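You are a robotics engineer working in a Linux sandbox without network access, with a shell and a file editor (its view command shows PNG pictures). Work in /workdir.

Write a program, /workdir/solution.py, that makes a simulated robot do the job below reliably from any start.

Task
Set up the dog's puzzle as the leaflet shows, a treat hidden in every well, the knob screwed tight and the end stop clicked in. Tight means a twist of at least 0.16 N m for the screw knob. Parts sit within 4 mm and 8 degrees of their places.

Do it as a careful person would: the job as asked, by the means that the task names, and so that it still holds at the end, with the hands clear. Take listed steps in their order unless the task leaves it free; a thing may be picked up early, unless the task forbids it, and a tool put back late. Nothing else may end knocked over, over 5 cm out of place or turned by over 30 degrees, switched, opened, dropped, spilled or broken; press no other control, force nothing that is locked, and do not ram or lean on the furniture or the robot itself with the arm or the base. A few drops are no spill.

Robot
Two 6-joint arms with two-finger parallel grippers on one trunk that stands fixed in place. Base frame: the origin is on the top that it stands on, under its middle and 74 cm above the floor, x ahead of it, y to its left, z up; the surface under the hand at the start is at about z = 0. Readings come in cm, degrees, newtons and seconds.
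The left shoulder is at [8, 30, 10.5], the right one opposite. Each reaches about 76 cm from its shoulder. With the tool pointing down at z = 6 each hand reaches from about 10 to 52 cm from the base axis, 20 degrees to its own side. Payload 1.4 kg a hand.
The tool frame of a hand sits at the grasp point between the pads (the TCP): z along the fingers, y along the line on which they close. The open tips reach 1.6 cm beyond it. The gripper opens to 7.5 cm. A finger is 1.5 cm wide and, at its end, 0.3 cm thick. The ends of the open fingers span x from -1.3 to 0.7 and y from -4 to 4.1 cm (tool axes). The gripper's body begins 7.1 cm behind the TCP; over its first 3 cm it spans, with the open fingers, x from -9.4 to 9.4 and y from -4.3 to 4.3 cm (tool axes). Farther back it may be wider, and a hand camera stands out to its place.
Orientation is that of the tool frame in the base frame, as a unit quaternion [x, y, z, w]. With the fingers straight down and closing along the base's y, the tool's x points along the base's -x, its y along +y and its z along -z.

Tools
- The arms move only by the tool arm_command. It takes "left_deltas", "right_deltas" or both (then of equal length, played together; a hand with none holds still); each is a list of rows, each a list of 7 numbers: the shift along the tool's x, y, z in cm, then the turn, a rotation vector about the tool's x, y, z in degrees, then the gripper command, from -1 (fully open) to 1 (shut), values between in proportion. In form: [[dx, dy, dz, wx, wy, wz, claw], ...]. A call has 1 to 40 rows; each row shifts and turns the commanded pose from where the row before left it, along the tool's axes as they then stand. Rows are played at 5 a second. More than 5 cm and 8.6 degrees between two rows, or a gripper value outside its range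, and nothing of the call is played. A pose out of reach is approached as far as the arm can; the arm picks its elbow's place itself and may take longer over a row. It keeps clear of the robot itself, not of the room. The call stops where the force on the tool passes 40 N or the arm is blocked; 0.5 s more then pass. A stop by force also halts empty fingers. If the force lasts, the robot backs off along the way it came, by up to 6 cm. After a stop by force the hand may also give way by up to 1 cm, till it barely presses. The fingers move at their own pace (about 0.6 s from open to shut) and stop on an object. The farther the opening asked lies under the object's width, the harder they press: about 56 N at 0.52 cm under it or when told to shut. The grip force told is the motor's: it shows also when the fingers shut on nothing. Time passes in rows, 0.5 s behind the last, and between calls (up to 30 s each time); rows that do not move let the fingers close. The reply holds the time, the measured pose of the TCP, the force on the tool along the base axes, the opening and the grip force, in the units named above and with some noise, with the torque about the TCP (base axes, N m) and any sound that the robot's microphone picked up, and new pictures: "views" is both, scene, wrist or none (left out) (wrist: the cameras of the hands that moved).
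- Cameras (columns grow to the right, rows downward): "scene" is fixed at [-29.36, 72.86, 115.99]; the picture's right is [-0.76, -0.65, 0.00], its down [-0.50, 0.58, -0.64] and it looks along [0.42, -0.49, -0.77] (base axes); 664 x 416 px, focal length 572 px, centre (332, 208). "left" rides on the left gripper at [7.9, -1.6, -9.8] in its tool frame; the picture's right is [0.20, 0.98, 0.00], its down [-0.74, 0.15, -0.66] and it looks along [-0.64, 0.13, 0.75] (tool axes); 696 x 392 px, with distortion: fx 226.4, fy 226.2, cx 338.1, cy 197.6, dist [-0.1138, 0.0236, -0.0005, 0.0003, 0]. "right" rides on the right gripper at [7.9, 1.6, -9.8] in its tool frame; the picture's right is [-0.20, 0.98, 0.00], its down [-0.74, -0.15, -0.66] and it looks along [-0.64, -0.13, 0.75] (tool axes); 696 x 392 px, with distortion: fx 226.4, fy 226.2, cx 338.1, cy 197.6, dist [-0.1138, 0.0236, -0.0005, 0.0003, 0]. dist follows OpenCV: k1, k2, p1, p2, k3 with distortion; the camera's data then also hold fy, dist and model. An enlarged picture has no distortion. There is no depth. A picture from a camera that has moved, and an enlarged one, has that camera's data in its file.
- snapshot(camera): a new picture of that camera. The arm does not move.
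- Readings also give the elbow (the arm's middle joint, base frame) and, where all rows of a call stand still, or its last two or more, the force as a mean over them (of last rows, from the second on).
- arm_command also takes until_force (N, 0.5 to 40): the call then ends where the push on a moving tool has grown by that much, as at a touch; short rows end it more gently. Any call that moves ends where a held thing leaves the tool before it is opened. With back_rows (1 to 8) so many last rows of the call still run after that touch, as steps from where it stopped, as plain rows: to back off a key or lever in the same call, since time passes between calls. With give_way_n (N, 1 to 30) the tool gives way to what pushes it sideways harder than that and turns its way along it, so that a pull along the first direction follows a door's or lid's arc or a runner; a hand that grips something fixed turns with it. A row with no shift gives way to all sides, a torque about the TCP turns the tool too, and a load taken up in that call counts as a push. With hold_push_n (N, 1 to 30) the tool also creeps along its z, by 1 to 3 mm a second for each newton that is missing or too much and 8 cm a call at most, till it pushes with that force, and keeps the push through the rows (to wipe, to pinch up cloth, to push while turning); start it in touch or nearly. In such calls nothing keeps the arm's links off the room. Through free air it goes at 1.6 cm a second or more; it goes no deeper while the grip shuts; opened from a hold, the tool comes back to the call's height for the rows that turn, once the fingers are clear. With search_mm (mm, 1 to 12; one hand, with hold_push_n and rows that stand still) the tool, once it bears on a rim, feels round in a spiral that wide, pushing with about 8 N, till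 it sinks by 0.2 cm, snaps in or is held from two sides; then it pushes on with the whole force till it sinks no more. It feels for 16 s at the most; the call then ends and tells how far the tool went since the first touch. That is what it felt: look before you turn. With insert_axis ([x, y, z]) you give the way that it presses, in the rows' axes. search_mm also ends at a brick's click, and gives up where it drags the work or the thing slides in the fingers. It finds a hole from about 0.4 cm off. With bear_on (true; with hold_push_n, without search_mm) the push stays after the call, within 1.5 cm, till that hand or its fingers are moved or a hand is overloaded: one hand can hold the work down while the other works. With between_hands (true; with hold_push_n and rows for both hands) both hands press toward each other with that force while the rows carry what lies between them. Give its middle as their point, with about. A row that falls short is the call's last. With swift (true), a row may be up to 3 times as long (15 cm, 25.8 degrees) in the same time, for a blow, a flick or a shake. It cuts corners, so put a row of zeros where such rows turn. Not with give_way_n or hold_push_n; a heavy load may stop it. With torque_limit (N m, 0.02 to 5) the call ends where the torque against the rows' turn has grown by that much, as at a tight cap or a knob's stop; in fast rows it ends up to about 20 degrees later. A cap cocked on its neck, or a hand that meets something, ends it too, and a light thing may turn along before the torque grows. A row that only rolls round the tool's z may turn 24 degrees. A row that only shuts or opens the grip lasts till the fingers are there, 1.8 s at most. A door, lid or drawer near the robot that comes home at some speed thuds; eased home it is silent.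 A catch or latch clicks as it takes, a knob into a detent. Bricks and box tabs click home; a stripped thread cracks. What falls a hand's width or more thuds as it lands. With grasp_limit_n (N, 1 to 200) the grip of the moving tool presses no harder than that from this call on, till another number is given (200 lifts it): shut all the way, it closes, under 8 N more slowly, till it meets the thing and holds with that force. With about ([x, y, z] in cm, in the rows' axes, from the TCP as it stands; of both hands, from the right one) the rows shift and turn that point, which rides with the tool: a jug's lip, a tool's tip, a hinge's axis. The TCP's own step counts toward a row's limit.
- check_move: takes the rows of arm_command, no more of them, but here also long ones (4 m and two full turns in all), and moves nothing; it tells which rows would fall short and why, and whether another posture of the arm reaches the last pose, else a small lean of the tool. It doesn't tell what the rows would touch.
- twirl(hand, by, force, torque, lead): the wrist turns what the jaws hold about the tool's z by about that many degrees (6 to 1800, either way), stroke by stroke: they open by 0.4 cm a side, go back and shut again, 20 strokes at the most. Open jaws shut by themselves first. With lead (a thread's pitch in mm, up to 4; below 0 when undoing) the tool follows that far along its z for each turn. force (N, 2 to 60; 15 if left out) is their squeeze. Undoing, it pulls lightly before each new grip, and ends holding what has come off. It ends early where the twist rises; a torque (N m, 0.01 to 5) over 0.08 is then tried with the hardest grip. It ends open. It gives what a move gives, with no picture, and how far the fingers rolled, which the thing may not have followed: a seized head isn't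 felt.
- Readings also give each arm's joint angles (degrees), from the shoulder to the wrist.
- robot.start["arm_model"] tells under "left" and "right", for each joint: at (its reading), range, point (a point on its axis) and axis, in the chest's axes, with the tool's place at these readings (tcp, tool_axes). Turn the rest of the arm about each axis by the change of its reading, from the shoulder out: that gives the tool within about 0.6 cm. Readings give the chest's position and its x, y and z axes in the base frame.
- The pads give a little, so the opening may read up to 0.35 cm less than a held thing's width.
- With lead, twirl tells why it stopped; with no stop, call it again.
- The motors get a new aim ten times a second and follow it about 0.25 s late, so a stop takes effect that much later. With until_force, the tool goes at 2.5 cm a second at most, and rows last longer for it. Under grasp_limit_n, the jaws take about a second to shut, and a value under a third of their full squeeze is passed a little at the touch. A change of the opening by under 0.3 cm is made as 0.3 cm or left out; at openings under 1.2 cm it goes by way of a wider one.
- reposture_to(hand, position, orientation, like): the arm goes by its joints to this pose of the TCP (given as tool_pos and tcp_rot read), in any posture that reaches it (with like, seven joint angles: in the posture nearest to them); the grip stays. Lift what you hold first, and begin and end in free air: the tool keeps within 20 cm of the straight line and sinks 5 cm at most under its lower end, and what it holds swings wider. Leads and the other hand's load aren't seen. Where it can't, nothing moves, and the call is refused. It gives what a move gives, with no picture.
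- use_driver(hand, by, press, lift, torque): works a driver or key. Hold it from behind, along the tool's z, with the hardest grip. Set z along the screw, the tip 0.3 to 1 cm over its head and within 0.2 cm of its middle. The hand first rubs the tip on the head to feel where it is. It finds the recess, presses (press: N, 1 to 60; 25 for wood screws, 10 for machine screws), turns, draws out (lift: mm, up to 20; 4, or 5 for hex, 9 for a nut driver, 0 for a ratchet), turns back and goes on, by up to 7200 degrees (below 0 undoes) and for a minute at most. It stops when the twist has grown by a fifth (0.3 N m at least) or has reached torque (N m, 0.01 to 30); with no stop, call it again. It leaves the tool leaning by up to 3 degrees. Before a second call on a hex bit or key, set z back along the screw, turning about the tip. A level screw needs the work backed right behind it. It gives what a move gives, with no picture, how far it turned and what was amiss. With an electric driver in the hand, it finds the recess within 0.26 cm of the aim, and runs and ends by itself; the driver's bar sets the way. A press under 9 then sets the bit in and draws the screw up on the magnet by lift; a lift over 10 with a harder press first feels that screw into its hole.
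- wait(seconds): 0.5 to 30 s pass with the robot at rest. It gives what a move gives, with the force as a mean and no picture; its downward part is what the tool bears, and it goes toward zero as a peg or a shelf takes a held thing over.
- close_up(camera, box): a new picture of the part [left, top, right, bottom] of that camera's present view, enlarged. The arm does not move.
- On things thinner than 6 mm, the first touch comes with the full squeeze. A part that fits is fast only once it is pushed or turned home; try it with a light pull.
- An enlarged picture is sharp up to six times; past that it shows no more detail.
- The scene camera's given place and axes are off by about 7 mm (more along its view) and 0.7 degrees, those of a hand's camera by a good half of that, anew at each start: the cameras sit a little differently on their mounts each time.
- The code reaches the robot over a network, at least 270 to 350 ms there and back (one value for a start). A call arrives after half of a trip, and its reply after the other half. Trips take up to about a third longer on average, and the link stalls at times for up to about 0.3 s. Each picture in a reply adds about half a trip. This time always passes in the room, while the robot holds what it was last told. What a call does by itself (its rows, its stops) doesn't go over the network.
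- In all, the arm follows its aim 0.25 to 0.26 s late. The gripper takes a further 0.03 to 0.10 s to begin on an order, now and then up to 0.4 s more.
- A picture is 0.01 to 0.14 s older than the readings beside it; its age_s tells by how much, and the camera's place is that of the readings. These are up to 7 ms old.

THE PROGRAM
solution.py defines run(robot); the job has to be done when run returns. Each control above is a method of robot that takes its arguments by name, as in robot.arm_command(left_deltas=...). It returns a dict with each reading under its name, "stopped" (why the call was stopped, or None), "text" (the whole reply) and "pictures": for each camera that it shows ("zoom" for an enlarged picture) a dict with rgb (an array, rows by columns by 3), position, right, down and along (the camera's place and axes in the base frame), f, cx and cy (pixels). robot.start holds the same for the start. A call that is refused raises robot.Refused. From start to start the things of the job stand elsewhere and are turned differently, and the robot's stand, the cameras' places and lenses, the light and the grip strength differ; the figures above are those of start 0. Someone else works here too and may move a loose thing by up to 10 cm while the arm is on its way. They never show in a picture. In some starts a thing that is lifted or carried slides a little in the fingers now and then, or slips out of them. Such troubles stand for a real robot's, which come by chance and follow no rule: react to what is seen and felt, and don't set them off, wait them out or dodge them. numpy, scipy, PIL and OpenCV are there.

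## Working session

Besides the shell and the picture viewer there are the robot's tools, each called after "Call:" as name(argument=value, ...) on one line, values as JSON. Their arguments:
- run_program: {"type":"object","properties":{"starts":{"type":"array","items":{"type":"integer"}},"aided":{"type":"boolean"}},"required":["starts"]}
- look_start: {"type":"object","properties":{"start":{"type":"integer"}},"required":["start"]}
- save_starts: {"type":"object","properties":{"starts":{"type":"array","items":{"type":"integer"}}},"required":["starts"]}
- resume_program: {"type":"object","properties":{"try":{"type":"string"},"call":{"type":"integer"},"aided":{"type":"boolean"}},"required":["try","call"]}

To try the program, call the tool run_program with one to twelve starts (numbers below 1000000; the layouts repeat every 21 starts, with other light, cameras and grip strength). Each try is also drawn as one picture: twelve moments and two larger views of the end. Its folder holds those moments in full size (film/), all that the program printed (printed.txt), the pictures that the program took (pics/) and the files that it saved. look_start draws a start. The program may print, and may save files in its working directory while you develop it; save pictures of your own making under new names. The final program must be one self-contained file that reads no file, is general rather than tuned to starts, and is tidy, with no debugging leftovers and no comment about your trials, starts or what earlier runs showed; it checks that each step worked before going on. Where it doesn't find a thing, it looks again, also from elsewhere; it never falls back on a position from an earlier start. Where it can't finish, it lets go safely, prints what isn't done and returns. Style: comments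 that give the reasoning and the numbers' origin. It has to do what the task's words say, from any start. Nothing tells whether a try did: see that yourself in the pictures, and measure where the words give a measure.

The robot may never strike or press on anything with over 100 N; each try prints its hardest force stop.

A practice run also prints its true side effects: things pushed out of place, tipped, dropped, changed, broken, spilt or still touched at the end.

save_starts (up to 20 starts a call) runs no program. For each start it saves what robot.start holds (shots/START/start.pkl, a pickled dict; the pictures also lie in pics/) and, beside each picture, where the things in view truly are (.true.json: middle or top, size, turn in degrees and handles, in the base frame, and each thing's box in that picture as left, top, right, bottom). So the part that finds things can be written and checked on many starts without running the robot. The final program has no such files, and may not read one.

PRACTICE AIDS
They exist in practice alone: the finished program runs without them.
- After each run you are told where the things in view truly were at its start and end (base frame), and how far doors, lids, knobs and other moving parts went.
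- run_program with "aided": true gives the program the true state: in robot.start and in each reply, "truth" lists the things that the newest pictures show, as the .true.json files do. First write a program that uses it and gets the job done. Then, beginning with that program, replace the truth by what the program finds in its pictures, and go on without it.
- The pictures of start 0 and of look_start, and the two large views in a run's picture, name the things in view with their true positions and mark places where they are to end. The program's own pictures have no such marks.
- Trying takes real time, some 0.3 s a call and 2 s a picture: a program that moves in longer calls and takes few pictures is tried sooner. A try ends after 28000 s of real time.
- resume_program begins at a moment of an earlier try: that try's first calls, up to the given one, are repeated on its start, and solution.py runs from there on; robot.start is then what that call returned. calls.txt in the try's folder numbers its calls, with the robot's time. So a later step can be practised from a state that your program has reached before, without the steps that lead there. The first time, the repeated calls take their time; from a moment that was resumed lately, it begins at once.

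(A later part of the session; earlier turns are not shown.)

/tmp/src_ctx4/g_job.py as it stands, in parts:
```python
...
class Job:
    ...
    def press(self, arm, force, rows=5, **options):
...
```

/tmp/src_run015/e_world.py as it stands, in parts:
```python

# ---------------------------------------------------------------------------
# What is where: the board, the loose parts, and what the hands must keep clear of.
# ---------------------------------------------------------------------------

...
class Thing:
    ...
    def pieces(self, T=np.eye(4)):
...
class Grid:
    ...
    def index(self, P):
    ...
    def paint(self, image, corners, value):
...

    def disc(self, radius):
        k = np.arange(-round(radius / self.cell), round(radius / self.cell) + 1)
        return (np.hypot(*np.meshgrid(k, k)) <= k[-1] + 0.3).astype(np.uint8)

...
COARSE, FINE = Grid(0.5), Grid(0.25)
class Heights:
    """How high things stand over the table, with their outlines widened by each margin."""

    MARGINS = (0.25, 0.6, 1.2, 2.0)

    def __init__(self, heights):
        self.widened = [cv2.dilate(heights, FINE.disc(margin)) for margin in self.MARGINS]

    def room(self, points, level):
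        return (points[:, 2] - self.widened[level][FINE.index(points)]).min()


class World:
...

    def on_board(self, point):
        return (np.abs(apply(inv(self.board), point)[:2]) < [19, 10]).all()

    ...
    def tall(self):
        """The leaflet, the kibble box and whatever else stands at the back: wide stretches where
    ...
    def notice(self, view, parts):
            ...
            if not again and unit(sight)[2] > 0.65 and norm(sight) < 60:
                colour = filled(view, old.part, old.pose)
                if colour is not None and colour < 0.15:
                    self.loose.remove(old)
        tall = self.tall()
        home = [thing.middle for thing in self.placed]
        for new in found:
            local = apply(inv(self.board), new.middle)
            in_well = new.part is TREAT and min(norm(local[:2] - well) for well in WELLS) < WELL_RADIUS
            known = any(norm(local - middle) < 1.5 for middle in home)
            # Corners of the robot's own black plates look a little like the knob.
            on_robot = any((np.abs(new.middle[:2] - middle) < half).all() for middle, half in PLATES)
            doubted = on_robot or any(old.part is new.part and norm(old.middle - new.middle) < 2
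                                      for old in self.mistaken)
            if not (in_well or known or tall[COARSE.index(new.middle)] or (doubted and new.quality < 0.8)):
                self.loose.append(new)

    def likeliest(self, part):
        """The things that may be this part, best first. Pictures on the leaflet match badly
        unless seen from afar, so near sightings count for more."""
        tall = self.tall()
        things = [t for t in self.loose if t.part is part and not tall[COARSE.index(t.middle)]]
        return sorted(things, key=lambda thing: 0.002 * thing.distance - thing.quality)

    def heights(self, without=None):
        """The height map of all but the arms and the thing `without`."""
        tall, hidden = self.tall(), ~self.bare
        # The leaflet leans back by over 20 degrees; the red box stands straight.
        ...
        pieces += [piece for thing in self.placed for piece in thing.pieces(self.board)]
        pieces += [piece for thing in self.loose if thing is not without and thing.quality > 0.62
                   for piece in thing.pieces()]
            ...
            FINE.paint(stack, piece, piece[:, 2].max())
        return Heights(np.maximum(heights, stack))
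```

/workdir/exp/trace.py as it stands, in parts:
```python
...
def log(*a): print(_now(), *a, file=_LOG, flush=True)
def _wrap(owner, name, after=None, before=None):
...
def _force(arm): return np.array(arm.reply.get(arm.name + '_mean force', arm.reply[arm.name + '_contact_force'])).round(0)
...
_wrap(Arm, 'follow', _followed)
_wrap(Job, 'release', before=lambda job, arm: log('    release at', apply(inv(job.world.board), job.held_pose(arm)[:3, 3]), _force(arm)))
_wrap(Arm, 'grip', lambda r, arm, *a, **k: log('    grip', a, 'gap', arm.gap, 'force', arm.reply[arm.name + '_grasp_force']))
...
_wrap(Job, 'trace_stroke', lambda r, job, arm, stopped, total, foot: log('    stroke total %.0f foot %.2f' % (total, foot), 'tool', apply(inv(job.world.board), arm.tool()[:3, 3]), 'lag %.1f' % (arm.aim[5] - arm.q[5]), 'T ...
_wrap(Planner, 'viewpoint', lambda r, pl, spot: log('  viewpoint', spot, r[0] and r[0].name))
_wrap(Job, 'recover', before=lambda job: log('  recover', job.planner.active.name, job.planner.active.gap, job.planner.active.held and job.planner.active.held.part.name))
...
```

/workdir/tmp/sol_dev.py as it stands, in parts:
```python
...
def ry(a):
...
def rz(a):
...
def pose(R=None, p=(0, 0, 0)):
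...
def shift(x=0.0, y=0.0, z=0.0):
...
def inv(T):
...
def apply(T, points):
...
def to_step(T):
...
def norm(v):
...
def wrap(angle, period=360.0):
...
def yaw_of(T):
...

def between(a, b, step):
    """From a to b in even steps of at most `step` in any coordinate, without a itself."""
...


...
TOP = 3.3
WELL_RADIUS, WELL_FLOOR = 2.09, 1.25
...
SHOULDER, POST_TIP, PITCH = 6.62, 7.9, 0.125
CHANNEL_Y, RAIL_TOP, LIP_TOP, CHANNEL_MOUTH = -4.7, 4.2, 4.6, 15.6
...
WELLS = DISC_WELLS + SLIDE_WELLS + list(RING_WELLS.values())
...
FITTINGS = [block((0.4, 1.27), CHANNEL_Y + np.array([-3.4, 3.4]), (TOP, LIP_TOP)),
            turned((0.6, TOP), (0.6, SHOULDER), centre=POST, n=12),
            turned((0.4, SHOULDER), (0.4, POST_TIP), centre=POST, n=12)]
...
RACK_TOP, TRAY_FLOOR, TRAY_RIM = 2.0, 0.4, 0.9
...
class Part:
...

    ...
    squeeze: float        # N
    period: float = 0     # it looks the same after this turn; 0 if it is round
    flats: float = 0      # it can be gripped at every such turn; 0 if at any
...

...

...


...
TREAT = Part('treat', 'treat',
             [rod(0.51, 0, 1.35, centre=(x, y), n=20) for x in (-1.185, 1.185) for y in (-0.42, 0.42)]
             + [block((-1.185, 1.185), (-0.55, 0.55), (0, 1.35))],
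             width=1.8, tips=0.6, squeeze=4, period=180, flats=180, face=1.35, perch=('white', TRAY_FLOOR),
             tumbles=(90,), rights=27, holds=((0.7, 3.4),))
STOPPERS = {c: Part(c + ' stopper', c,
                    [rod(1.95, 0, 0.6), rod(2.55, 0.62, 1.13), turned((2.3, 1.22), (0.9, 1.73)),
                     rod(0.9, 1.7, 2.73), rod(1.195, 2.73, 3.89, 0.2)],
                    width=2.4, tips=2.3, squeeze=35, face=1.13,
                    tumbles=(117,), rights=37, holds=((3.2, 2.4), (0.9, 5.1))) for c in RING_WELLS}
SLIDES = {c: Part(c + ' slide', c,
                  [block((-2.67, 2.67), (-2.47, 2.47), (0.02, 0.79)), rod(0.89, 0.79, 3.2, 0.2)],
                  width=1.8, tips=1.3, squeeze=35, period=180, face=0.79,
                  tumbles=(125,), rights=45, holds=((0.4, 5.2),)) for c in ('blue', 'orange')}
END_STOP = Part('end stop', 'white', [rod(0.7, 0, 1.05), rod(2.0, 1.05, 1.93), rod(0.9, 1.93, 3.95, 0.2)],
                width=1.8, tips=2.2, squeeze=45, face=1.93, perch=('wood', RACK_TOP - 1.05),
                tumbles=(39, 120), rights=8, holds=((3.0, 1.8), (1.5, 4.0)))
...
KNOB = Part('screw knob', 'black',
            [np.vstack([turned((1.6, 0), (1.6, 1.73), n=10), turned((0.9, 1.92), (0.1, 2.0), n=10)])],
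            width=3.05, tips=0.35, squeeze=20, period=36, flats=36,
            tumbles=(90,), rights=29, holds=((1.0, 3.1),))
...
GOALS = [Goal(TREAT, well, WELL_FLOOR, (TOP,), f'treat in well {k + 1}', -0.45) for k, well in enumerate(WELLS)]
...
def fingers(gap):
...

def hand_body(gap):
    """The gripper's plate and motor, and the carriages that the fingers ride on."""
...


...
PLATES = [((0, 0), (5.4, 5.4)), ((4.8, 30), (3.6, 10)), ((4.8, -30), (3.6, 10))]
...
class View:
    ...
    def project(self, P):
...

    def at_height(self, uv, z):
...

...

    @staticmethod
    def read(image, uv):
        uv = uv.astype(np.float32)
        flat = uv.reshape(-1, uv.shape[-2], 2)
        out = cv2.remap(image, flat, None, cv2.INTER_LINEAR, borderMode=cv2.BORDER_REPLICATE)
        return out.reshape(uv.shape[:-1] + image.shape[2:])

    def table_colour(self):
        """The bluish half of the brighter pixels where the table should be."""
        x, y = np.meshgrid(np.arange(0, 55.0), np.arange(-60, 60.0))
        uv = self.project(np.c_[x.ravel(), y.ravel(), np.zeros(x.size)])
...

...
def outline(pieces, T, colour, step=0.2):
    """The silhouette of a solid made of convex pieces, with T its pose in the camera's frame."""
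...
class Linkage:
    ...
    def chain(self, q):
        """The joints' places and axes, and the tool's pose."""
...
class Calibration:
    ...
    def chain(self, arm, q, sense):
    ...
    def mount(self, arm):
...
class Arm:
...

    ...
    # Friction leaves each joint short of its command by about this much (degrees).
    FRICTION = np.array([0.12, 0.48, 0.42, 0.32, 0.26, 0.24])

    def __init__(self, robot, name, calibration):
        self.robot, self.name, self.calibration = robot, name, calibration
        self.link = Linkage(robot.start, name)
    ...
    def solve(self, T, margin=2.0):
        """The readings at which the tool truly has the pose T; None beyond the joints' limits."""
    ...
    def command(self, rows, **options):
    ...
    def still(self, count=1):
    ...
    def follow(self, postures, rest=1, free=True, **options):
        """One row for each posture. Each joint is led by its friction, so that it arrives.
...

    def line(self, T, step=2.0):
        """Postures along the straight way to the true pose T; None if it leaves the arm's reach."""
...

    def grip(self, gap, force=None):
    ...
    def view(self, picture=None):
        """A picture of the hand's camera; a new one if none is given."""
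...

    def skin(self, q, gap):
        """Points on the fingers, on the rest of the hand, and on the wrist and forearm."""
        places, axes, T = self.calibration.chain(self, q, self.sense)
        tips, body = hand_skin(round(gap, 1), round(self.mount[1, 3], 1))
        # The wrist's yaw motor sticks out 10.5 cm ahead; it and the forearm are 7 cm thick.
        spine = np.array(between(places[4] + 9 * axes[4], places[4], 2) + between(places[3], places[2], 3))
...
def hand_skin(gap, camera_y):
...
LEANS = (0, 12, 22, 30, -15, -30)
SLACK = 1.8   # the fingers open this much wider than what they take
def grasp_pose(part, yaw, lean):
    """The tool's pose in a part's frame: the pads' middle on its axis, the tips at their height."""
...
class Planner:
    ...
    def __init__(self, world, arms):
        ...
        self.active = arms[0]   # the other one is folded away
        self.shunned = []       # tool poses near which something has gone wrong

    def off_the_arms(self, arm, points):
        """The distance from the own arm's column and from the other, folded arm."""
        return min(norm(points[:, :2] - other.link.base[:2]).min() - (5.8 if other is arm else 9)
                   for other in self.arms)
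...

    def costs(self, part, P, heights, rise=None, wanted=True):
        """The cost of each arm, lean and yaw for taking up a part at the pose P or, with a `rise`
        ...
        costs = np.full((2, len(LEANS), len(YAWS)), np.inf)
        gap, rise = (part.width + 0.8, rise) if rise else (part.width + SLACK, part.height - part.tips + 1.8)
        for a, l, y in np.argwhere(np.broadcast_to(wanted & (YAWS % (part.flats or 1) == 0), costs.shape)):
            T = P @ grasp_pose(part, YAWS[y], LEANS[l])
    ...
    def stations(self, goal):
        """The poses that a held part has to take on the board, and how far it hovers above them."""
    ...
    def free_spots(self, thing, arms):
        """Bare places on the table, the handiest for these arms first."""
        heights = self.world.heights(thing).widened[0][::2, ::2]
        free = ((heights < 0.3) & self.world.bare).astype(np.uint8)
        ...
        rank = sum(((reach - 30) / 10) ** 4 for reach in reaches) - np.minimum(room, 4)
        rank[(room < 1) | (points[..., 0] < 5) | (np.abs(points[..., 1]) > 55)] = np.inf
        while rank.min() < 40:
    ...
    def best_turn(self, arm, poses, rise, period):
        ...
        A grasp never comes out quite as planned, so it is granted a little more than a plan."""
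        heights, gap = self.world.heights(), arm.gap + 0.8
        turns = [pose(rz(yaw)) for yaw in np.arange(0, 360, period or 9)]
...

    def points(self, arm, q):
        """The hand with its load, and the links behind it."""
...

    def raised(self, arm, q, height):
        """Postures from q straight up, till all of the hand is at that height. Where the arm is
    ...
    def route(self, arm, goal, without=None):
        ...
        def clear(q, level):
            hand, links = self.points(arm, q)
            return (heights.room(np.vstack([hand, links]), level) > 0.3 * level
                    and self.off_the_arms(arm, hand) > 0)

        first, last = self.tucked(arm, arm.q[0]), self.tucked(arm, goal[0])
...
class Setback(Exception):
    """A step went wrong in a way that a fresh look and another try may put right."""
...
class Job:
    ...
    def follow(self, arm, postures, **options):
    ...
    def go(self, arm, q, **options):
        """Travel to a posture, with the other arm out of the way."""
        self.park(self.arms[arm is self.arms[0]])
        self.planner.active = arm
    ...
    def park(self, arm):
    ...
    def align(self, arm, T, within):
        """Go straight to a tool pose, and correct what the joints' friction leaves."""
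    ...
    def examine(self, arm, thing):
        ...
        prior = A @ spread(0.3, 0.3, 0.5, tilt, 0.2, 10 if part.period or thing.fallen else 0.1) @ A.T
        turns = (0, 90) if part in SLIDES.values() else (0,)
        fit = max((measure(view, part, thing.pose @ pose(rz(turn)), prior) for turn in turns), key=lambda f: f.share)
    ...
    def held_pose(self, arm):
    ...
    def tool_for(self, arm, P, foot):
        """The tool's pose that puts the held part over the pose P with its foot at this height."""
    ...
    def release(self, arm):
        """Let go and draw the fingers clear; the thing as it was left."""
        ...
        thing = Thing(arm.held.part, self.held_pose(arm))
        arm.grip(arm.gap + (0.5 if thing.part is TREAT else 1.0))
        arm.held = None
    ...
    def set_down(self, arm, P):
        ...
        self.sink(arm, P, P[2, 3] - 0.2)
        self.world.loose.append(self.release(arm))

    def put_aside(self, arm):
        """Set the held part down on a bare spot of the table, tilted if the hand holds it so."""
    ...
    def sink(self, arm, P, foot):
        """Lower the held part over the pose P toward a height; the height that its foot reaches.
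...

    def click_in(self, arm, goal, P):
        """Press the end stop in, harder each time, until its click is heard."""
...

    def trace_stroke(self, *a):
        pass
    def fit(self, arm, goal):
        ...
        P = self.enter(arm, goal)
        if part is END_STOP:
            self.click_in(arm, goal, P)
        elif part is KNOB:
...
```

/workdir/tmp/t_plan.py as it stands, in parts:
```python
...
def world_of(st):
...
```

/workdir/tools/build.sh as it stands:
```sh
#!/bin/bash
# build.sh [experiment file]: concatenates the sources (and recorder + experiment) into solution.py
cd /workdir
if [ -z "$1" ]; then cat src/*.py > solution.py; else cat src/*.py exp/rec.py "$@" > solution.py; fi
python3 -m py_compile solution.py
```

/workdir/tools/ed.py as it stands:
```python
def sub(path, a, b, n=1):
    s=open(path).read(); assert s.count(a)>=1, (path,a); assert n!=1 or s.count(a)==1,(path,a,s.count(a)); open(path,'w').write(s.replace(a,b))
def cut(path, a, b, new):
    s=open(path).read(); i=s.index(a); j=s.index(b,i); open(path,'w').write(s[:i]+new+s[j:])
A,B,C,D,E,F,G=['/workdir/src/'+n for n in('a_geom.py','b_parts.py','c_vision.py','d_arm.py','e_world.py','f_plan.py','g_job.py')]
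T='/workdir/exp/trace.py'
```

```bash
cd /workdir && cat > tmp/p19.py <<'EOF'
from ed import *
# 1 guard
sub(A,'''def between(a, b, step):''','''def off_line(points, a, b):
    """The least distance of any of the points from the stretch between a and b."""
    along = np.clip((points - a) @ (b - a) / norm(b - a) ** 2, 0, 1)
    return norm(points - a - along[:, None] * (b - a)).min()


def between(a, b, step):''')
cut(F,'    def off_the_arms','    def costs(','''    def off_the_arms(self, arm, q, gap):
        """The hand's room toward the robot itself. The robot's guard goes by the readings, and halts
        the hand 4 to 5.3 cm from the axes of its column and upper arm. A folded arm takes up 9 cm."""
        (foot, shoulder, elbow, *_), _, T = arm.link.chain(q)
        points = apply(T, np.vstack(arm.outline(gap)))
        own = min(off_line(points, foot * [1, 1, 0], shoulder), off_line(points, shoulder, elbow))
        return min(own - 4, norm(points[:, :2] - self.other(arm).link.base[:2]).min() - 9)

    def cost(self, arm, T, gap, heights, rise, spare=3):
        """How awkward a tool pose is; infinite if it or the pose `rise` above it can't be had with
        `spare` degrees left in each joint. What is clear of a height map stays so on the way up."""
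        q = arm.solve(T, spare)
        high = None if q is None else arm.solve(shift(z=rise) @ T, spare)
        if high is None:
            return np.inf
        room = min(self.off_the_arms(arm, posture, gap) for posture in (q, high))
        if room < 0.28 * spare:
            return np.inf
        tips, body, links = arm.skin(q, gap)
        short = 0
        if tips[:, 2].min() < TOP and self.world.on_board(T[:3, 3]):
            # The height map is too coarse for the wells. A treat must get 0.7 cm below the rim.
            short = self.world.shortfall(T, gap)
            tips[:, 2] = np.maximum(tips[:, 2], LIP_TOP)
        bulk = np.vstack([body, links])
        levels = [k for k in range(4) if heights.room(tips, k) > -0.05 and heights.room(bulk, min(k + 1, 3)) > 0.8]
        if not levels or short > 0.9:
            return np.inf
        margin = np.min([q - arm.link.low, arm.link.high - q, high - arm.link.low, arm.link.high - high])
        steps = [to_step(inv(S) @ T) for S in self.shunned]
        troubles = sum(norm(step[:3]) < 7 and norm(step[3:]) < 25 for step in steps)
        return (self.CROWDING[levels[-1]] + (5 / margin) ** 2 + (q[4] / 30) ** 2 + (q[5] / 90) ** 2
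                + 6 * max(1.7 - room, 0) ** 2 + 3 * short + 3 * troubles)

''')
sub(F,'''        self.shunned = []       # tool poses near which something has gone wrong
''','''        self.shunned = []       # tool poses near which something has gone wrong

    def other(self, arm):
        return self.arms[arm is self.arms[0]]
''')
sub(G,'self.park(self.arms[arm is self.arms[0]])','self.park(self.planner.other(arm))')
sub(F,'''            return (heights.room(np.vstack([hand, links]), level) > 0.3 * level
                    and self.off_the_arms(arm, hand) > 0)
''','''            # A load, which the robot's guard doesn't know of, keeps off the 5 cm thick columns too.
            return (heights.room(np.vstack([hand, links]), level) > 0.3 * level
                    and self.off_the_arms(arm, q, arm.gap) > 0.5 * level - 0.3
                    and all(norm(self.load(arm, q)[:, :2] - one.link.base[:2]).min(initial=9) > 5.8 for one in self.arms))
''')
cut(F,'    def points(self','    def raised(','''    @staticmethod
    def load(arm, q):
        return apply(arm.tool(q) @ arm.held.pose, arm.held.part.corners[::3]) if arm.held else np.zeros((0, 3))

    def points(self, arm, q):
        """The hand with its load, and the links behind it."""
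        tips, body, links = arm.skin(q, arm.gap)
        return np.vstack([tips, body, self.load(arm, q)]), links

''')
sub(D,'''    def skin(self, q, gap):
        """Points on the fingers, on the rest of the hand, and on the wrist and forearm."""
        places, axes, T = self.calibration.chain(self, q, self.sense)
        tips, body = hand_skin(round(gap, 1), round(self.mount[1, 3], 1))
''','''    def outline(self, gap):
        return hand_skin(round(gap, 1), round(self.mount[1, 3], 1))

    def skin(self, q, gap):
        """Points on the fingers, on the rest of the hand, and on the wrist and forearm."""
        places, axes, T = self.calibration.chain(self, q, self.sense)
        tips, body = self.outline(gap)
''')
# 6 wells
sub(B,'''    period: float = 0     # it looks''','''    let_go: float = 0.9   # how much the fingers open to leave it
    period: float = 0     # it looks''')
sub(B,'''width=1.8, tips=0.6, squeeze=4, period=180, flats=180, face=1.35, perch=('white', TRAY_FLOOR),
             tumbles''','''width=1.8, tips=0.6, squeeze=4, let_go=0.4, period=180, flats=180, face=1.35,
             perch=('white', TRAY_FLOOR), tumbles''')
sub(B,'''def hand_body(gap):''','''@cache
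def finger_edges(gap):
    """Points a millimetre apart on the fingers' long edges."""
    return np.vstack([between(piece[k], piece[k + 4], 0.1) for piece in fingers(gap) for k in range(4)])


def hand_body(gap):''')
sub(E,'''    def on_board(self, point):''','''    def shortfall(self, T, gap):
        """How much higher than the pose T the hand must stay, for the fingers to keep 0.25 cm to the
        side of the wells' rims and of the channel's walls."""
        points = apply(inv(self.board) @ T, finger_edges(round(gap, 1)))
        floor = np.where(norm(points[:, None, :2] - WELLS).min(1) < WELL_RADIUS - 0.25, WELL_FLOOR, TOP)
        for piece in FITTINGS:
            over = ((points > piece.min(0) - 0.25) & (points < piece.max(0) + 0.25))[:, :2].all(1)
            floor = np.maximum(floor, over * piece[:, 2].max())
        return max((floor - points[:, 2]).max(), 0)

    def on_board(self, point):''')
sub(F,'''        gap, rise = (part.width + 0.8, rise) if rise else (part.width + SLACK, part.height - part.tips + 1.8)
''','''        gap = part.width + (part.let_go if rise else SLACK)
        rise = rise or part.height - part.tips + 1.8
''')
sub(F,'heights, gap = self.world.heights(), arm.gap + 0.8','heights, gap = self.world.heights(), arm.gap + arm.held.part.let_go')
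sub(G,'arm.grip(arm.gap + (0.5 if thing.part is TREAT else 1.0))','arm.grip(arm.gap + thing.part.let_go)')
# 2 false sightings
cut(E,'''            in_well = new.part is TREAT''','''    def likeliest''','''            # An empty well is about as dark as the knob, and so are the robot's own plates.
            through = apply(inv(self.board), view.at_height(view.project(new.middle), TOP))
            in_well = new.part in (TREAT, KNOB) and norm(through[:2] - WELLS).min() < WELL_RADIUS
            on_robot = any((np.abs(new.middle[:2] - middle) < half).all() for middle, half in PLATES)
            known = any(norm(local - middle) < 1.5 for middle in home)
            doubted = new.quality < 0.8 and any(old.part is new.part and norm(old.middle - new.middle) < 2
                                                for old in self.mistaken)
            if not (in_well or on_robot or known or doubted or tall[COARSE.index(new.middle)]):
                self.loose.append(new)

''')
cut(E,'''        pieces += [piece for thing in self.loose if thing is not without''','''\n\n# ------''' if False else '''        return Heights(np.maximum(heights, stack))''','''        loose = [thing for thing in self.loose if thing is not without and thing.quality > 0.62]
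        # A corner of the tray can match the end stop by up to 0.78.
        sure = [piece for thing in loose if thing.part is TREAT or thing.quality > 0.8 for piece in thing.pieces()]
        likely = [piece for thing in loose for piece in thing.pieces()]
''')
sub(E,'''        return Heights(np.maximum(heights, stack))''','''        return Heights(*(np.maximum(heights, FINE.stacked(pieces + more)) for more in (sure, likely)))''')
sub(E,'''    def disc(self, radius):''','''    def stacked(self, pieces):
        """The height of the highest piece over each cell."""
        image = np.zeros(self.shape, np.float32)
        for piece in sorted(pieces, key=lambda piece: piece[:, 2].max()):
            self.paint(image, piece, piece[:, 2].max())
        return image

    def disc(self, radius):''')
cut(E,'''    """How high things stand over the table, with''','''    def room(''','''    """How high things stand over the table, with their outlines widened by each margin.
    Doubtful things are kept clear of where there is a choice, so the narrowest map leaves them out."""

    def __init__(self, sure, likely):
        self.widened = [cv2.dilate(sure, FINE.disc(0.25))]
        self.widened += [cv2.dilate(likely, FINE.disc(margin)) for margin in (0.6, 1.2, 2.0)]

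''')
sub(F,'heights = self.world.heights(thing).widened[0][::2, ::2]','heights = self.world.heights(thing).widened[1][::2, ::2]')
sub(F,"rank[(room < 1) |","rank[(room < 0.7) |")
# 3 examine
sub(G,"turns = (0, 90) if part in SLIDES.values() else (0,)","""# A rough sighting may have a slide's sides or the knob's flats the wrong way round.
        turns = (0, 90) if part in SLIDES.values() else (0, 12, 24) if part is KNOB else (0,)""")
# 4 press
sub(D,'''    FRICTION = np.array([0.12, 0.48, 0.42, 0.32, 0.26, 0.24])
''','''    FRICTION = np.array([0.12, 0.48, 0.42, 0.32, 0.26, 0.24])
    # Beyond that, each gives a degree to this much torque (N m); both are from the arm's readings.
    STIFFNESS = np.array([1.4, 1.4, 1.4, 0.17, 0.17, 0.13])
''')
sub(D,'''    def line(self, T, step=2.0):''','''    def press(self, q, point, force):
        """Bear straight down at a point, from the posture q. The wrist is so soft that a deeper aim
        would tilt the tool, so each joint is led by just its share of the torque."""
        places, axes, _ = self.calibration.chain(self, q, self.sense)
        torques = (axes * np.cross((point - places) / 100, [0, 0, -force])).sum(1)
        return self.follow(between(self.aim, q + torques / self.STIFFNESS, 0.7), rest=3, free=False)

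    @property
    def twist(self):
        """The torque (N m) against a clockwise turn of the upright tool; 0.08 of it can be friction."""
        return self.reply[self.name + '_torque'][2]

    def line(self, T, step=2.0):''')
cut(G,'    def click_in(','    def trace_stroke','''    def click_in(self, arm):
        """Press the end stop in, harder each time, until its click is heard. The robot would back
        off at 40 N and pull it out again, so the force stays below that."""
        q, point = arm.q, self.held_pose(arm)[:3, 3]
        for force in (14, 21, 27, 32, 36):
            arm.press(q, point, force)
            if 'snap' in arm.heard or 'click' in arm.heard:
                self.caught.append(END_STOP)
                return
        raise Setback("it doesn't click")

    @staticmethod
    def tighten(arm, postures):
        """Turn on in small steps till the twist is twice the 0.16 N m that count as tight, with
        the friction on top. A step of 1.3 degrees adds 0.17 N m at most."""
        for q in postures:
            if arm.follow([q], rest=2, free=False):
                break
            if arm.twist > 0.42:
                arm.command(arm.still(3))
                if arm.twist > 0.38:
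                    return True
        return False

    def screw(self, arm, P):
        """Run the knob down its thread stroke by stroke with a light grip, which slips at 0.2 N m
        and so can't strip it. Where it resists, tighten it with a firm grip."""
        heights, foot = self.world.heights(), self.held_pose(arm)[2, 3]
        grasp = grasp_pose(KNOB, yaw_of(inv(arm.held.pose) @ pose(ry(180))), 0)

        def tool(turn, foot):
            return self.tool_for(arm, P @ pose(rz(turn)), max(foot, SHOULDER))

        def last_flat(way):
            turn = 0
            while abs(turn) < 216 and self.planner.cost(arm, tool(turn + way, 0), 4, heights, 2, 1.5) < np.inf:
                turn += way
            return turn

        def arc(start, stop, step, foot, pitch=PITCH):
            turns = np.ravel(between(np.array([start]), np.array([stop]), step))
            postures = [arm.solve(tool(turn, foot + (turn - start) / 360 * pitch), 0.5) for turn in turns]
            return [q for q in postures if q is not None]

        back, end = last_flat(36), last_flat(-36)
        if back == end:
            raise Setback("the wrist can't turn it")
        self.caught.append(KNOB)
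        turn, total, resisted = 0, 0, False
        # The thread takes 0.8 cm, or about six turns; the last of them are made slowly.
        for _ in range(150):
            if resisted:
                if self.tighten(arm, arc(turn, max(turn - 30, end), 1.3, foot - 0.08)):
                    return
                resisted = False
            elif turn > end + 3:
                postures = arc(turn, end, 7.3 if total < 4 * 360 else 3.7, foot - 0.08)
                resisted = bool(arm.follow(postures, free=False, torque_limit=0.12)) or arm.twist > 0.16
            middle = (turn + end) / 2
            reached = middle + wrap(yaw_of(inv(P) @ self.held_pose(arm)) - middle)
            total += turn - reached
            foot += (reached - turn) / 360 * PITCH
            self.trace_stroke(arm, resisted, total, foot)
            if total > 12 * 360:
                break
            arm.grip(KNOB.width + 1.0)
            arm.held.pose = inv(grasp)
            turn = reached + 36 * ((back - reached + 2) // 36)
            self.follow(arm, arc(reached, turn, 7.5, foot + 0.05, 0))
            self.align(arm, tool(turn, foot), 0.08)
            arm.grip(0, 45 if resisted else KNOB.squeeze)
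        raise Setback("it doesn't get tight")

''')
sub(B,"width=3.05, tips=0.35, squeeze=20","width=3.05, tips=0.35, squeeze=15")
cut(G,'''        if part is END_STOP:
            self.click_in''','''        self.release(arm)

    def push_home''','''        foot = goal.foot - goal.press
        if part is TREAT:
            foot += self.world.shortfall(self.tool_for(arm, P, foot), arm.gap + part.let_go)
        if part is KNOB:
            self.screw(arm, P)
        else:
            self.sink(arm, P, foot)
        if part is END_STOP:
            self.click_in(arm)
        elif part in STOPPERS.values():
            arm.press(arm.q, self.held_pose(arm)[:3, 3], 15)
        elif part in SLIDES.values():
            self.caught.append(part)
''')
s=open(T).read()
s=s.replace("_wrap(Job, 'release',","_wrap(Arm, 'press', lambda r, arm, q, point, force: log('    press', force, 'F', _force(arm), 'moved', (arm.tool() - arm.tool(q))[:3, 3], r))\n_wrap(Job, 'release',")
s=s.replace("_wrap(Planner, 'viewpoint'","_t0 = Job.tighten\ndef _tighten(arm, postures):\n    r = _t0(arm, postures); log('    tighten', r, 'twist', arm.twist, 'lag %.1f' % (arm.aim[5] - arm.q[5]), 'gap', arm.gap); return r\nJob.tighten = staticmethod(_tighten)\n_wrap(Planner, 'viewpoint'")
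open(T,'w').write(s)
EOF
PYTHONPATH=tools:$PYTHONPATH python3 tmp/p19.py && tools/build.sh exp/trace.py && cat tools/dev.py && sed -n '/def heights/,$p' src/e_world.py
```

```text
import sys,glob,types
sys.path[:0]=['/workdir/tools','/workdir/exp']
from logio import *
_src=''.join(open(f).read() for f in sorted(glob.glob('/workdir/src/*.py')))
open('/workdir/tmp/sol_dev.py','w').write(_src)
sys.path.insert(0,'/workdir/tmp')
import sol_dev as S
from sol_dev import *
np.set_printoptions(suppress=True,linewidth=170,precision=3)
def draw(view,edges,T,k=1,col=(255,0,255),im=None):
    if im is None: im=cv2.resize(view.rgb.astype(np.uint8),None,fx=k,fy=k,interpolation=cv2.INTER_CUBIC)
    for u in view.pixels(apply(T,edges.point)):
        cv2.circle(im,(int((u[0]+.5)*k),int((u[1]+.5)*k)),1 if k>2 else 0,col,-1)
    return im
def sheet(ims,cols,out='/workdir/tmp/a.png'):
    h=max(i.shape[0] for i in ims);w=max(i.shape[1] for i in ims)
    M=np.zeros((h*((len(ims)+cols-1)//cols),w*cols,3),np.uint8)
    for n,i in enumerate(ims): M[n//cols*h:n//cols*h+i.shape[0],n%cols*w:n%cols*w+i.shape[1]]=i
    cv2.imwrite(out,M[...,::-1])
def zooms(run):
    """(note, View with true pose) for each noted close-up"""
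    L=load(run); out=[]
    for i,(n,k,r) in enumerate(L):
        if n=='note' and i+1<len(L) and L[i+1][0]=='close_up':
            v=View(unpack(L[i+1][2]['pictures']['zoom']),k.get('white'))
            if 'pose' in k: v.pose=k['pose']
            v.box=L[i+1][1]['box']; out.append((k,v))
    return out
def label(im,t):
    im=np.ascontiguousarray(im.astype(np.uint8)); cv2.putText(im,t,(4,14),0,.5,(255,0,0),1); return im
    def heights(self, without=None):
        """The height map of all but the arms and the thing `without`."""
        tall, hidden = self.tall(), ~self.bare
        # The leaflet leans back by over 20 degrees; the red box stands straight.
        heights = np.minimum(np.cumsum(tall, 0) * COARSE.cell * 2.6 + 1, 40) * tall
        heights[tall & (cv2.dilate(COARSE.opened(self.cover['red'] & hidden, 1), COARSE.disc(3)) > 0)] = 40
        for name, width, height in (('white', 1.5, TRAY_RIM), ('wood', 1.0, RACK_TOP)):
            mask = hidden & self.cover[name]
            if name == 'white':
                mask = cv2.morphologyEx(mask.astype(np.uint8), cv2.MORPH_CLOSE, COARSE.disc(1.5)) & hidden
            heights = np.maximum(heights, height * COARSE.opened(mask, width))
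        heights = cv2.resize(heights.astype(np.float32), FINE.shape[::-1], interpolation=cv2.INTER_NEAREST)
        if without:
            under = np.zeros_like(heights)
            FINE.paint(under, ring(without.part.radius + 1, 0, without.middle), 1)
            heights[under > 0] = np.minimum(heights[under > 0], max(without.footing[2, 3], 0))
        pieces = [apply(self.board, piece) for piece in [SLAB, *FITTINGS]] + MAST
        pieces += [piece for thing in self.placed for piece in thing.pieces(self.board)]
        loose = [thing for thing in self.loose if thing is not without and thing.quality > 0.62]
        # A corner of the tray can match the end stop by up to 0.78.
        sure = [piece for thing in loose if thing.part is TREAT or thing.quality > 0.8 for piece in thing.pieces()]
        likely = [piece for thing in loose for piece in thing.pieces()]
        return Heights(*(np.maximum(heights, FINE.stacked(pieces + more)) for more in (sure, likely)))
```

```bash
cd /workdir && PYTHONPATH=tools:$PYTHONPATH python3 - <<'EOF'
from ed import *
sub(G,"            elif turn > end + 3:\n","            else:\n")
EOF
tools/build.sh exp/trace.py; (timeout 550 python3 tmp/t_plan.py 0 1 2 3 4 5 6 7 8 9 > tmp/o1.txt 2>&1 &) ; sleep 2; timeout 550 python3 tmp/t_plan.py 10 11 12 13 14 15 16 17 18 19 > tmp/o2.txt 2>&1; sleep 15; cat tmp/o1.txt tmp/o2.txt | cut -c1-330
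```

```text
0 [ 29.1   3.5 -89. ] 5s treat :r22/3 treat :r22/5 treat :r22/3 treat :r0/2 treat :r0/1 treat :r0/1 treat :r0/1 treat :r0/1 red st:r12/2 green :r0/1 yellow:r0/1 blue s:l12/2 orange:l12/1 end st:?1 spacer:l22/3 disc:l0/4 screw :?1 lockin:?0
1 [ 23.2  19.7 -92. ] 6s treat :l0/2 treat :l0/2 treat :l0/1 treat :l0/2 treat :r12/2 treat :l0/2 treat :r12/1 treat :r0/1 red st:r22/2 green :l0/1 yellow:r12/1 blue s:l0/1 orange:l0/0 end st:?0 spacer:l0/1 disc:l0/3 screw :?1 lockin:?0
2 [ 28.5  25.  -90. ] 5s treat :l0/2 treat :l0/2 treat :l0/2 treat :l0/2 treat :r12/3 treat :l12/3 treat :r22/3 treat :r12/2 red st:l0/1 green :l12/1 yellow:r12/1 blue s:l0/1 orange:l0/1 end st:?0 spacer:l0/1 disc:l0/2 screw :?1 lockin:?0
3 [ 28.5 -15.  -90. ] 5s treat :r0/1 treat :r0/1 treat :r12/3 treat :r0/2 treat :r0/2 treat :r0/1 treat :r0/1 treat :r0/1 red st:r0/0 green :r12/1 yellow:r0/1 blue s:r12/2 orange:l15/8R[11.  8.] end st:?1 spacer:r0/1 disc:l12/2 screw :?1 lockin:?0
4 [ 22.4 -20.3 -89. ] 5s treat :r0/1 treat :r0/1 treat :r12/4 treat :r0/2 treat :r0/2 treat :r0/1 treat :r0/1 treat :r0/1 red st:r0/1 green :r0/0 yellow:r22/2 blue s:r12/1 orange:l12/5R[28.5  4.5] end st:?1 spacer:r0/1 disc:r12/3 screw :?1 lockin:?0
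5 [23.1 13.1 88. ] 6s treat :r0/1 treat :r22/3 treat :r0/2 treat :r22/4 treat :r15/8R[ 7.5 -9. ] treat :r12/3 treat :r15/7R[ 7.5 -9. ] treat :r15/6R[ 7.5 -9. ] red st:r12/1 green :r30/8 yellow:r0/4R[ 7.5 -9. ] blue s:l0/0 orange:l22/2 end st:?1 spacer:l0/1 disc:l0/1 screw :?1 lockin:?0
6 [ 26.1  14.2 -91. ] 4s treat :l0/2 treat :l0/2 treat :l0/3 treat :r12/2 treat :r0/1 treat :r12/1 treat :r12/2 treat :r0/1 red st:r30/10 green :r12/1 yellow:r0/0 blue s:l0/1 orange:l22/2 end st:?0 spacer:l12/2 disc:l0/1 screw :?1 lockin:?0
7 [ 25.2 -11.2 -87. ] 5s treat :r0/2 treat :r0/1 treat :r22/4 treat :r0/2 treat :r0/2 treat :r0/1 treat :r0/1 treat :r15/3 red st:r12/1 green :r0/0 yellow:r12/1 blue s:l30/7R[8. 9.] orange:r22/3 end st:?1 spacer:r0/1 disc:l12/3 screw :?1 lockin:?0
8 [ 29.  -13.8 -93. ] 6s treat :r0/1 treat :r0/1 treat :r12/4 treat :r0/2 treat :r0/2 treat :r0/1 treat :r0/1 treat :r0/1 red st:r12/1 green :r12/1 yellow:r0/1 blue s:l12/4R[12.5 -1. ] orange:l0/4R[12.5 -1. ] end st:?1 spacer:r0/1 disc:l12/2 screw :?1 lockin:?0
9 [ 28.5  25.  -86. ] 5s treat :l0/2 treat :l0/1 treat :l0/1 treat :l0/2 treat :l0/2 treat :l0/2 treat :l12/2 treat :r22/3 red st:l22/2 green :l0/1 yellow:r22/2 blue s:l12/1 orange:l0/0 end st:?0 spacer:l0/1 disc:l0/3 screw :?1 lockin:?0
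10 [ 26.9  16.3 -94. ] 5s treat :l0/2 treat :l0/3 treat :l0/3 treat :r12/2 treat :r0/2 treat :r22/2 treat :r12/2 treat :r0/1 red st:r22/2 green :l12/1 yellow:r0/1 blue s:l0/0 orange:l12/1 end st:?0 spacer:l0/1 disc:l0/3 screw :?1 lockin:?0
11 [ 30.3  -4.  -90. ] 5s treat :r12/2 treat :r12/2 treat :r22/3 treat :r0/1 treat :r0/1 treat :r0/1 treat :r0/1 treat :r0/1 red st:r0/1 green :r0/1 yellow:r12/1 blue s:l22/3 orange:l30/13R[13.  0.] end st:?1 spacer:r12/2 disc:l0/3 screw :?1 lockin:?0
12 [ 28.2 -15.7 -91. ] 6s treat :r0/1 treat :r0/1 treat :r12/3 treat :r0/2 treat :r0/2 treat :r0/1 treat :r0/1 treat :r0/1 red st:r0/1 green :r12/1 yellow:r0/1 blue s:l12/4R[12.  0.] orange:l0/3R[12.  0.] end st:?0 spacer:r0/1 disc:l12/4 screw :?1 lockin:?0
13 [ 23.   -1.6 -84. ] 5s treat :r12/2 treat :r12/2 treat :r22/4 treat :r0/1 treat :r0/2 treat :r0/1 treat :r15/3 treat :r21/3R[ 24. -54.] red st:r0/0 green :?0 yellow:r0/0 blue s:l22/3 orange:l22/2 end st:?1 spacer:r12/1 disc:l0/4 screw :?1 lockin:l22/2
14 [ 23.8  10.1 -92. ] 5s treat :r30/4 treat :r0/6R[8. 8.] treat :r22/3 treat :r0/1 treat :r0/1 treat :r12/1 treat :r0/1 treat :?0 red st:r12/1 green :r0/1 yellow:r0/0 blue s:l0/1 orange:l0/1 end st:?0 spacer:l12/2 disc:l0/3 screw :?1 lockin:l12/1
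15 [ 28.1  24.3 -90. ] 5s treat :l0/2 treat :l0/2 treat :l0/2 treat :l0/2 treat :l0/2 treat :l0/2 treat :l12/3 treat :r12/2 red st:l0/1 green :l12/1 yellow:r12/1 blue s:l0/1 orange:l30/4 end st:?0 spacer:l0/1 disc:l0/3 screw :?1 lockin:?0
16 [ 28.8  24.7 -94. ] 5s treat :l0/2 treat :l0/2 treat :l0/2 treat :l0/2 treat :l0/2 treat :l12/3 treat :r22/3 treat :r12/2 red st:l30/3 green :l22/2 yellow:r12/1 blue s:l0/1 orange:l0/1 end st:?0 spacer:l0/1 disc:l0/2 screw :?1 lockin:?0
17 [ 22.7 -16.  -88. ] 5s treat :r0/1 treat :r0/1 treat :r22/4 treat :r0/2 treat :r0/2 treat :r0/1 treat :r0/2 treat :r0/1 red st:r22/2 green :r0/0 yellow:r22/2 blue s:r22/3 orange:l0/6R[  5. -13.] end st:?1 spacer:r0/1 disc:l0/4 screw :?1 lockin:?0
18 [ 24.6 -20.  -93. ] 5s treat :r0/2 treat :r0/1 treat :r12/5 treat :r0/3 treat :r0/3 treat :r0/2 treat :r0/2 treat :r0/2 red st:r0/1 green :r12/1 yellow:r0/0 blue s:r12/2 orange:r30/4 end st:?1 spacer:r0/1 disc:r0/3 screw :?1 lockin:?0
19 [ 29.5  15.7 -92. ] 4s treat :l0/3 treat :l15/5 treat :r30/4 treat :r12/2 treat :r0/2 treat :r22/3 treat :r12/1 treat :?0 red st:r22/2 green :r30/3 yellow:r12/1 blue s:l0/1 orange:l0/1 end st:?0 spacer:l12/1 disc:l0/1 screw :?1 lockin:l0/0
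```

```bash
cd /workdir && cat > tmp/t20.py <<'EOF'
from t_plan import *
W,arms,tr=world_of(4); W.bare[:]|=COARSE.points[...,0]<58; P=Planner(W,arms); h=W.heights()
for g in GOALS[3:5]:
  print(g.name, apply(W.board,g.pose[:3,3]))
  for arm in arms:
    for y in (0,180):
      for l in LEANS:
        T=P.stations(g)[0][0]@grasp_pose(TREAT,y,l); q=arm.solve(T,3)
        if q is not None: print(arm.name,y,l,q.round(0),'room %.2f'%P.off_the_arms(arm,q,2.2),'short %.2f'%W.shortfall(T,2.2),'cost %.1f'%P.cost(arm,T,2.2,h,3.7))
EOF
PYTHONPATH=tmp:$PYTHONPATH python3 tmp/t20.py
```

```text
treat in well 4 [ 17.771 -24.381   1.25 ]
left 0 22 [-77.  65.  23.  69.   4.  11.] room -1.93 short 0.39 cost inf
left 0 30 [-77.  48.  56.  45.   6.  11.] room -1.76 short 0.52 cost inf
right 0 0 [  6. -35. 148.  66.  -0.  95.] room 1.26 short 0.24 cost 3.2
right 0 12 [ 23. -31. 145.  70.  11. 113.] room 1.77 short 0.29 cost 3.4
right 0 -15 [-15. -31. 150.  64. -15.  74.] room 1.36 short 0.27 cost 2.5
right 0 -30 [-30. -18. 151.  63. -26.  55.] room 1.43 short 0.85 cost inf
right 180 0 [ 40. -25. 143.  61.   0. -51.] room 2.49 short 0.24 cost 1.1
right 180 12 [ 28. -33. 146.  61. -11. -63.] room 1.77 short 0.29 cost 1.6
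right 180 22 [ 14. -36. 147.  63. -21. -76.] room 1.40 short 0.39 cost 3.0
right 180 30 [  3. -35. 148.  66. -30. -88.] room 1.31 short 0.52 cost 4.6
right 180 -15 [ 51. -12. 139.  64.  10. -39.] room 3.69 short 0.73 cost 2.6
right 180 -30 [ 57.   3. 134.  68.  16. -30.] room 4.31 short 1.46 cost inf
treat in well 5 [ 17.866 -29.831   1.25 ]
right 0 0 [-19. -33. 147.  65.  -0.  70.] room 1.39 short 0.24 cost 2.1
right 0 12 [ -2. -35. 147.  68.  12.  87.] room 1.36 short 0.29 cost 2.8
right 0 22 [ 13. -33. 146.  71.  22. 103.] room 1.47 short 0.39 cost 3.7
right 0 -15 [-35. -22. 146.  65. -12.  53.] room 1.56 short 0.27 cost 1.6
right 0 -30 [-46.  -7. 143.  66. -20.  39.] room 1.98 short 0.55 cost 8.5
right 180 0 [ 21. -33. 147.  65.   0. -70.] room 1.51 short 0.24 cost 1.7
right 180 12 [  4. -35. 147.  68. -12. -87.] room 1.36 short 0.29 cost 2.8
right 180 22 [ -11.  -33.  146.   71.  -22. -103.] room 1.49 short 0.39 cost 3.7
right 180 -15 [ 37. -22. 146.  65.  12. -53.] room 1.56 short 0.27 cost 1.6
right 180 -30 [ 47.  -7. 143.  66.  20. -40.] room 1.95 short 0.85 cost 5.4
```

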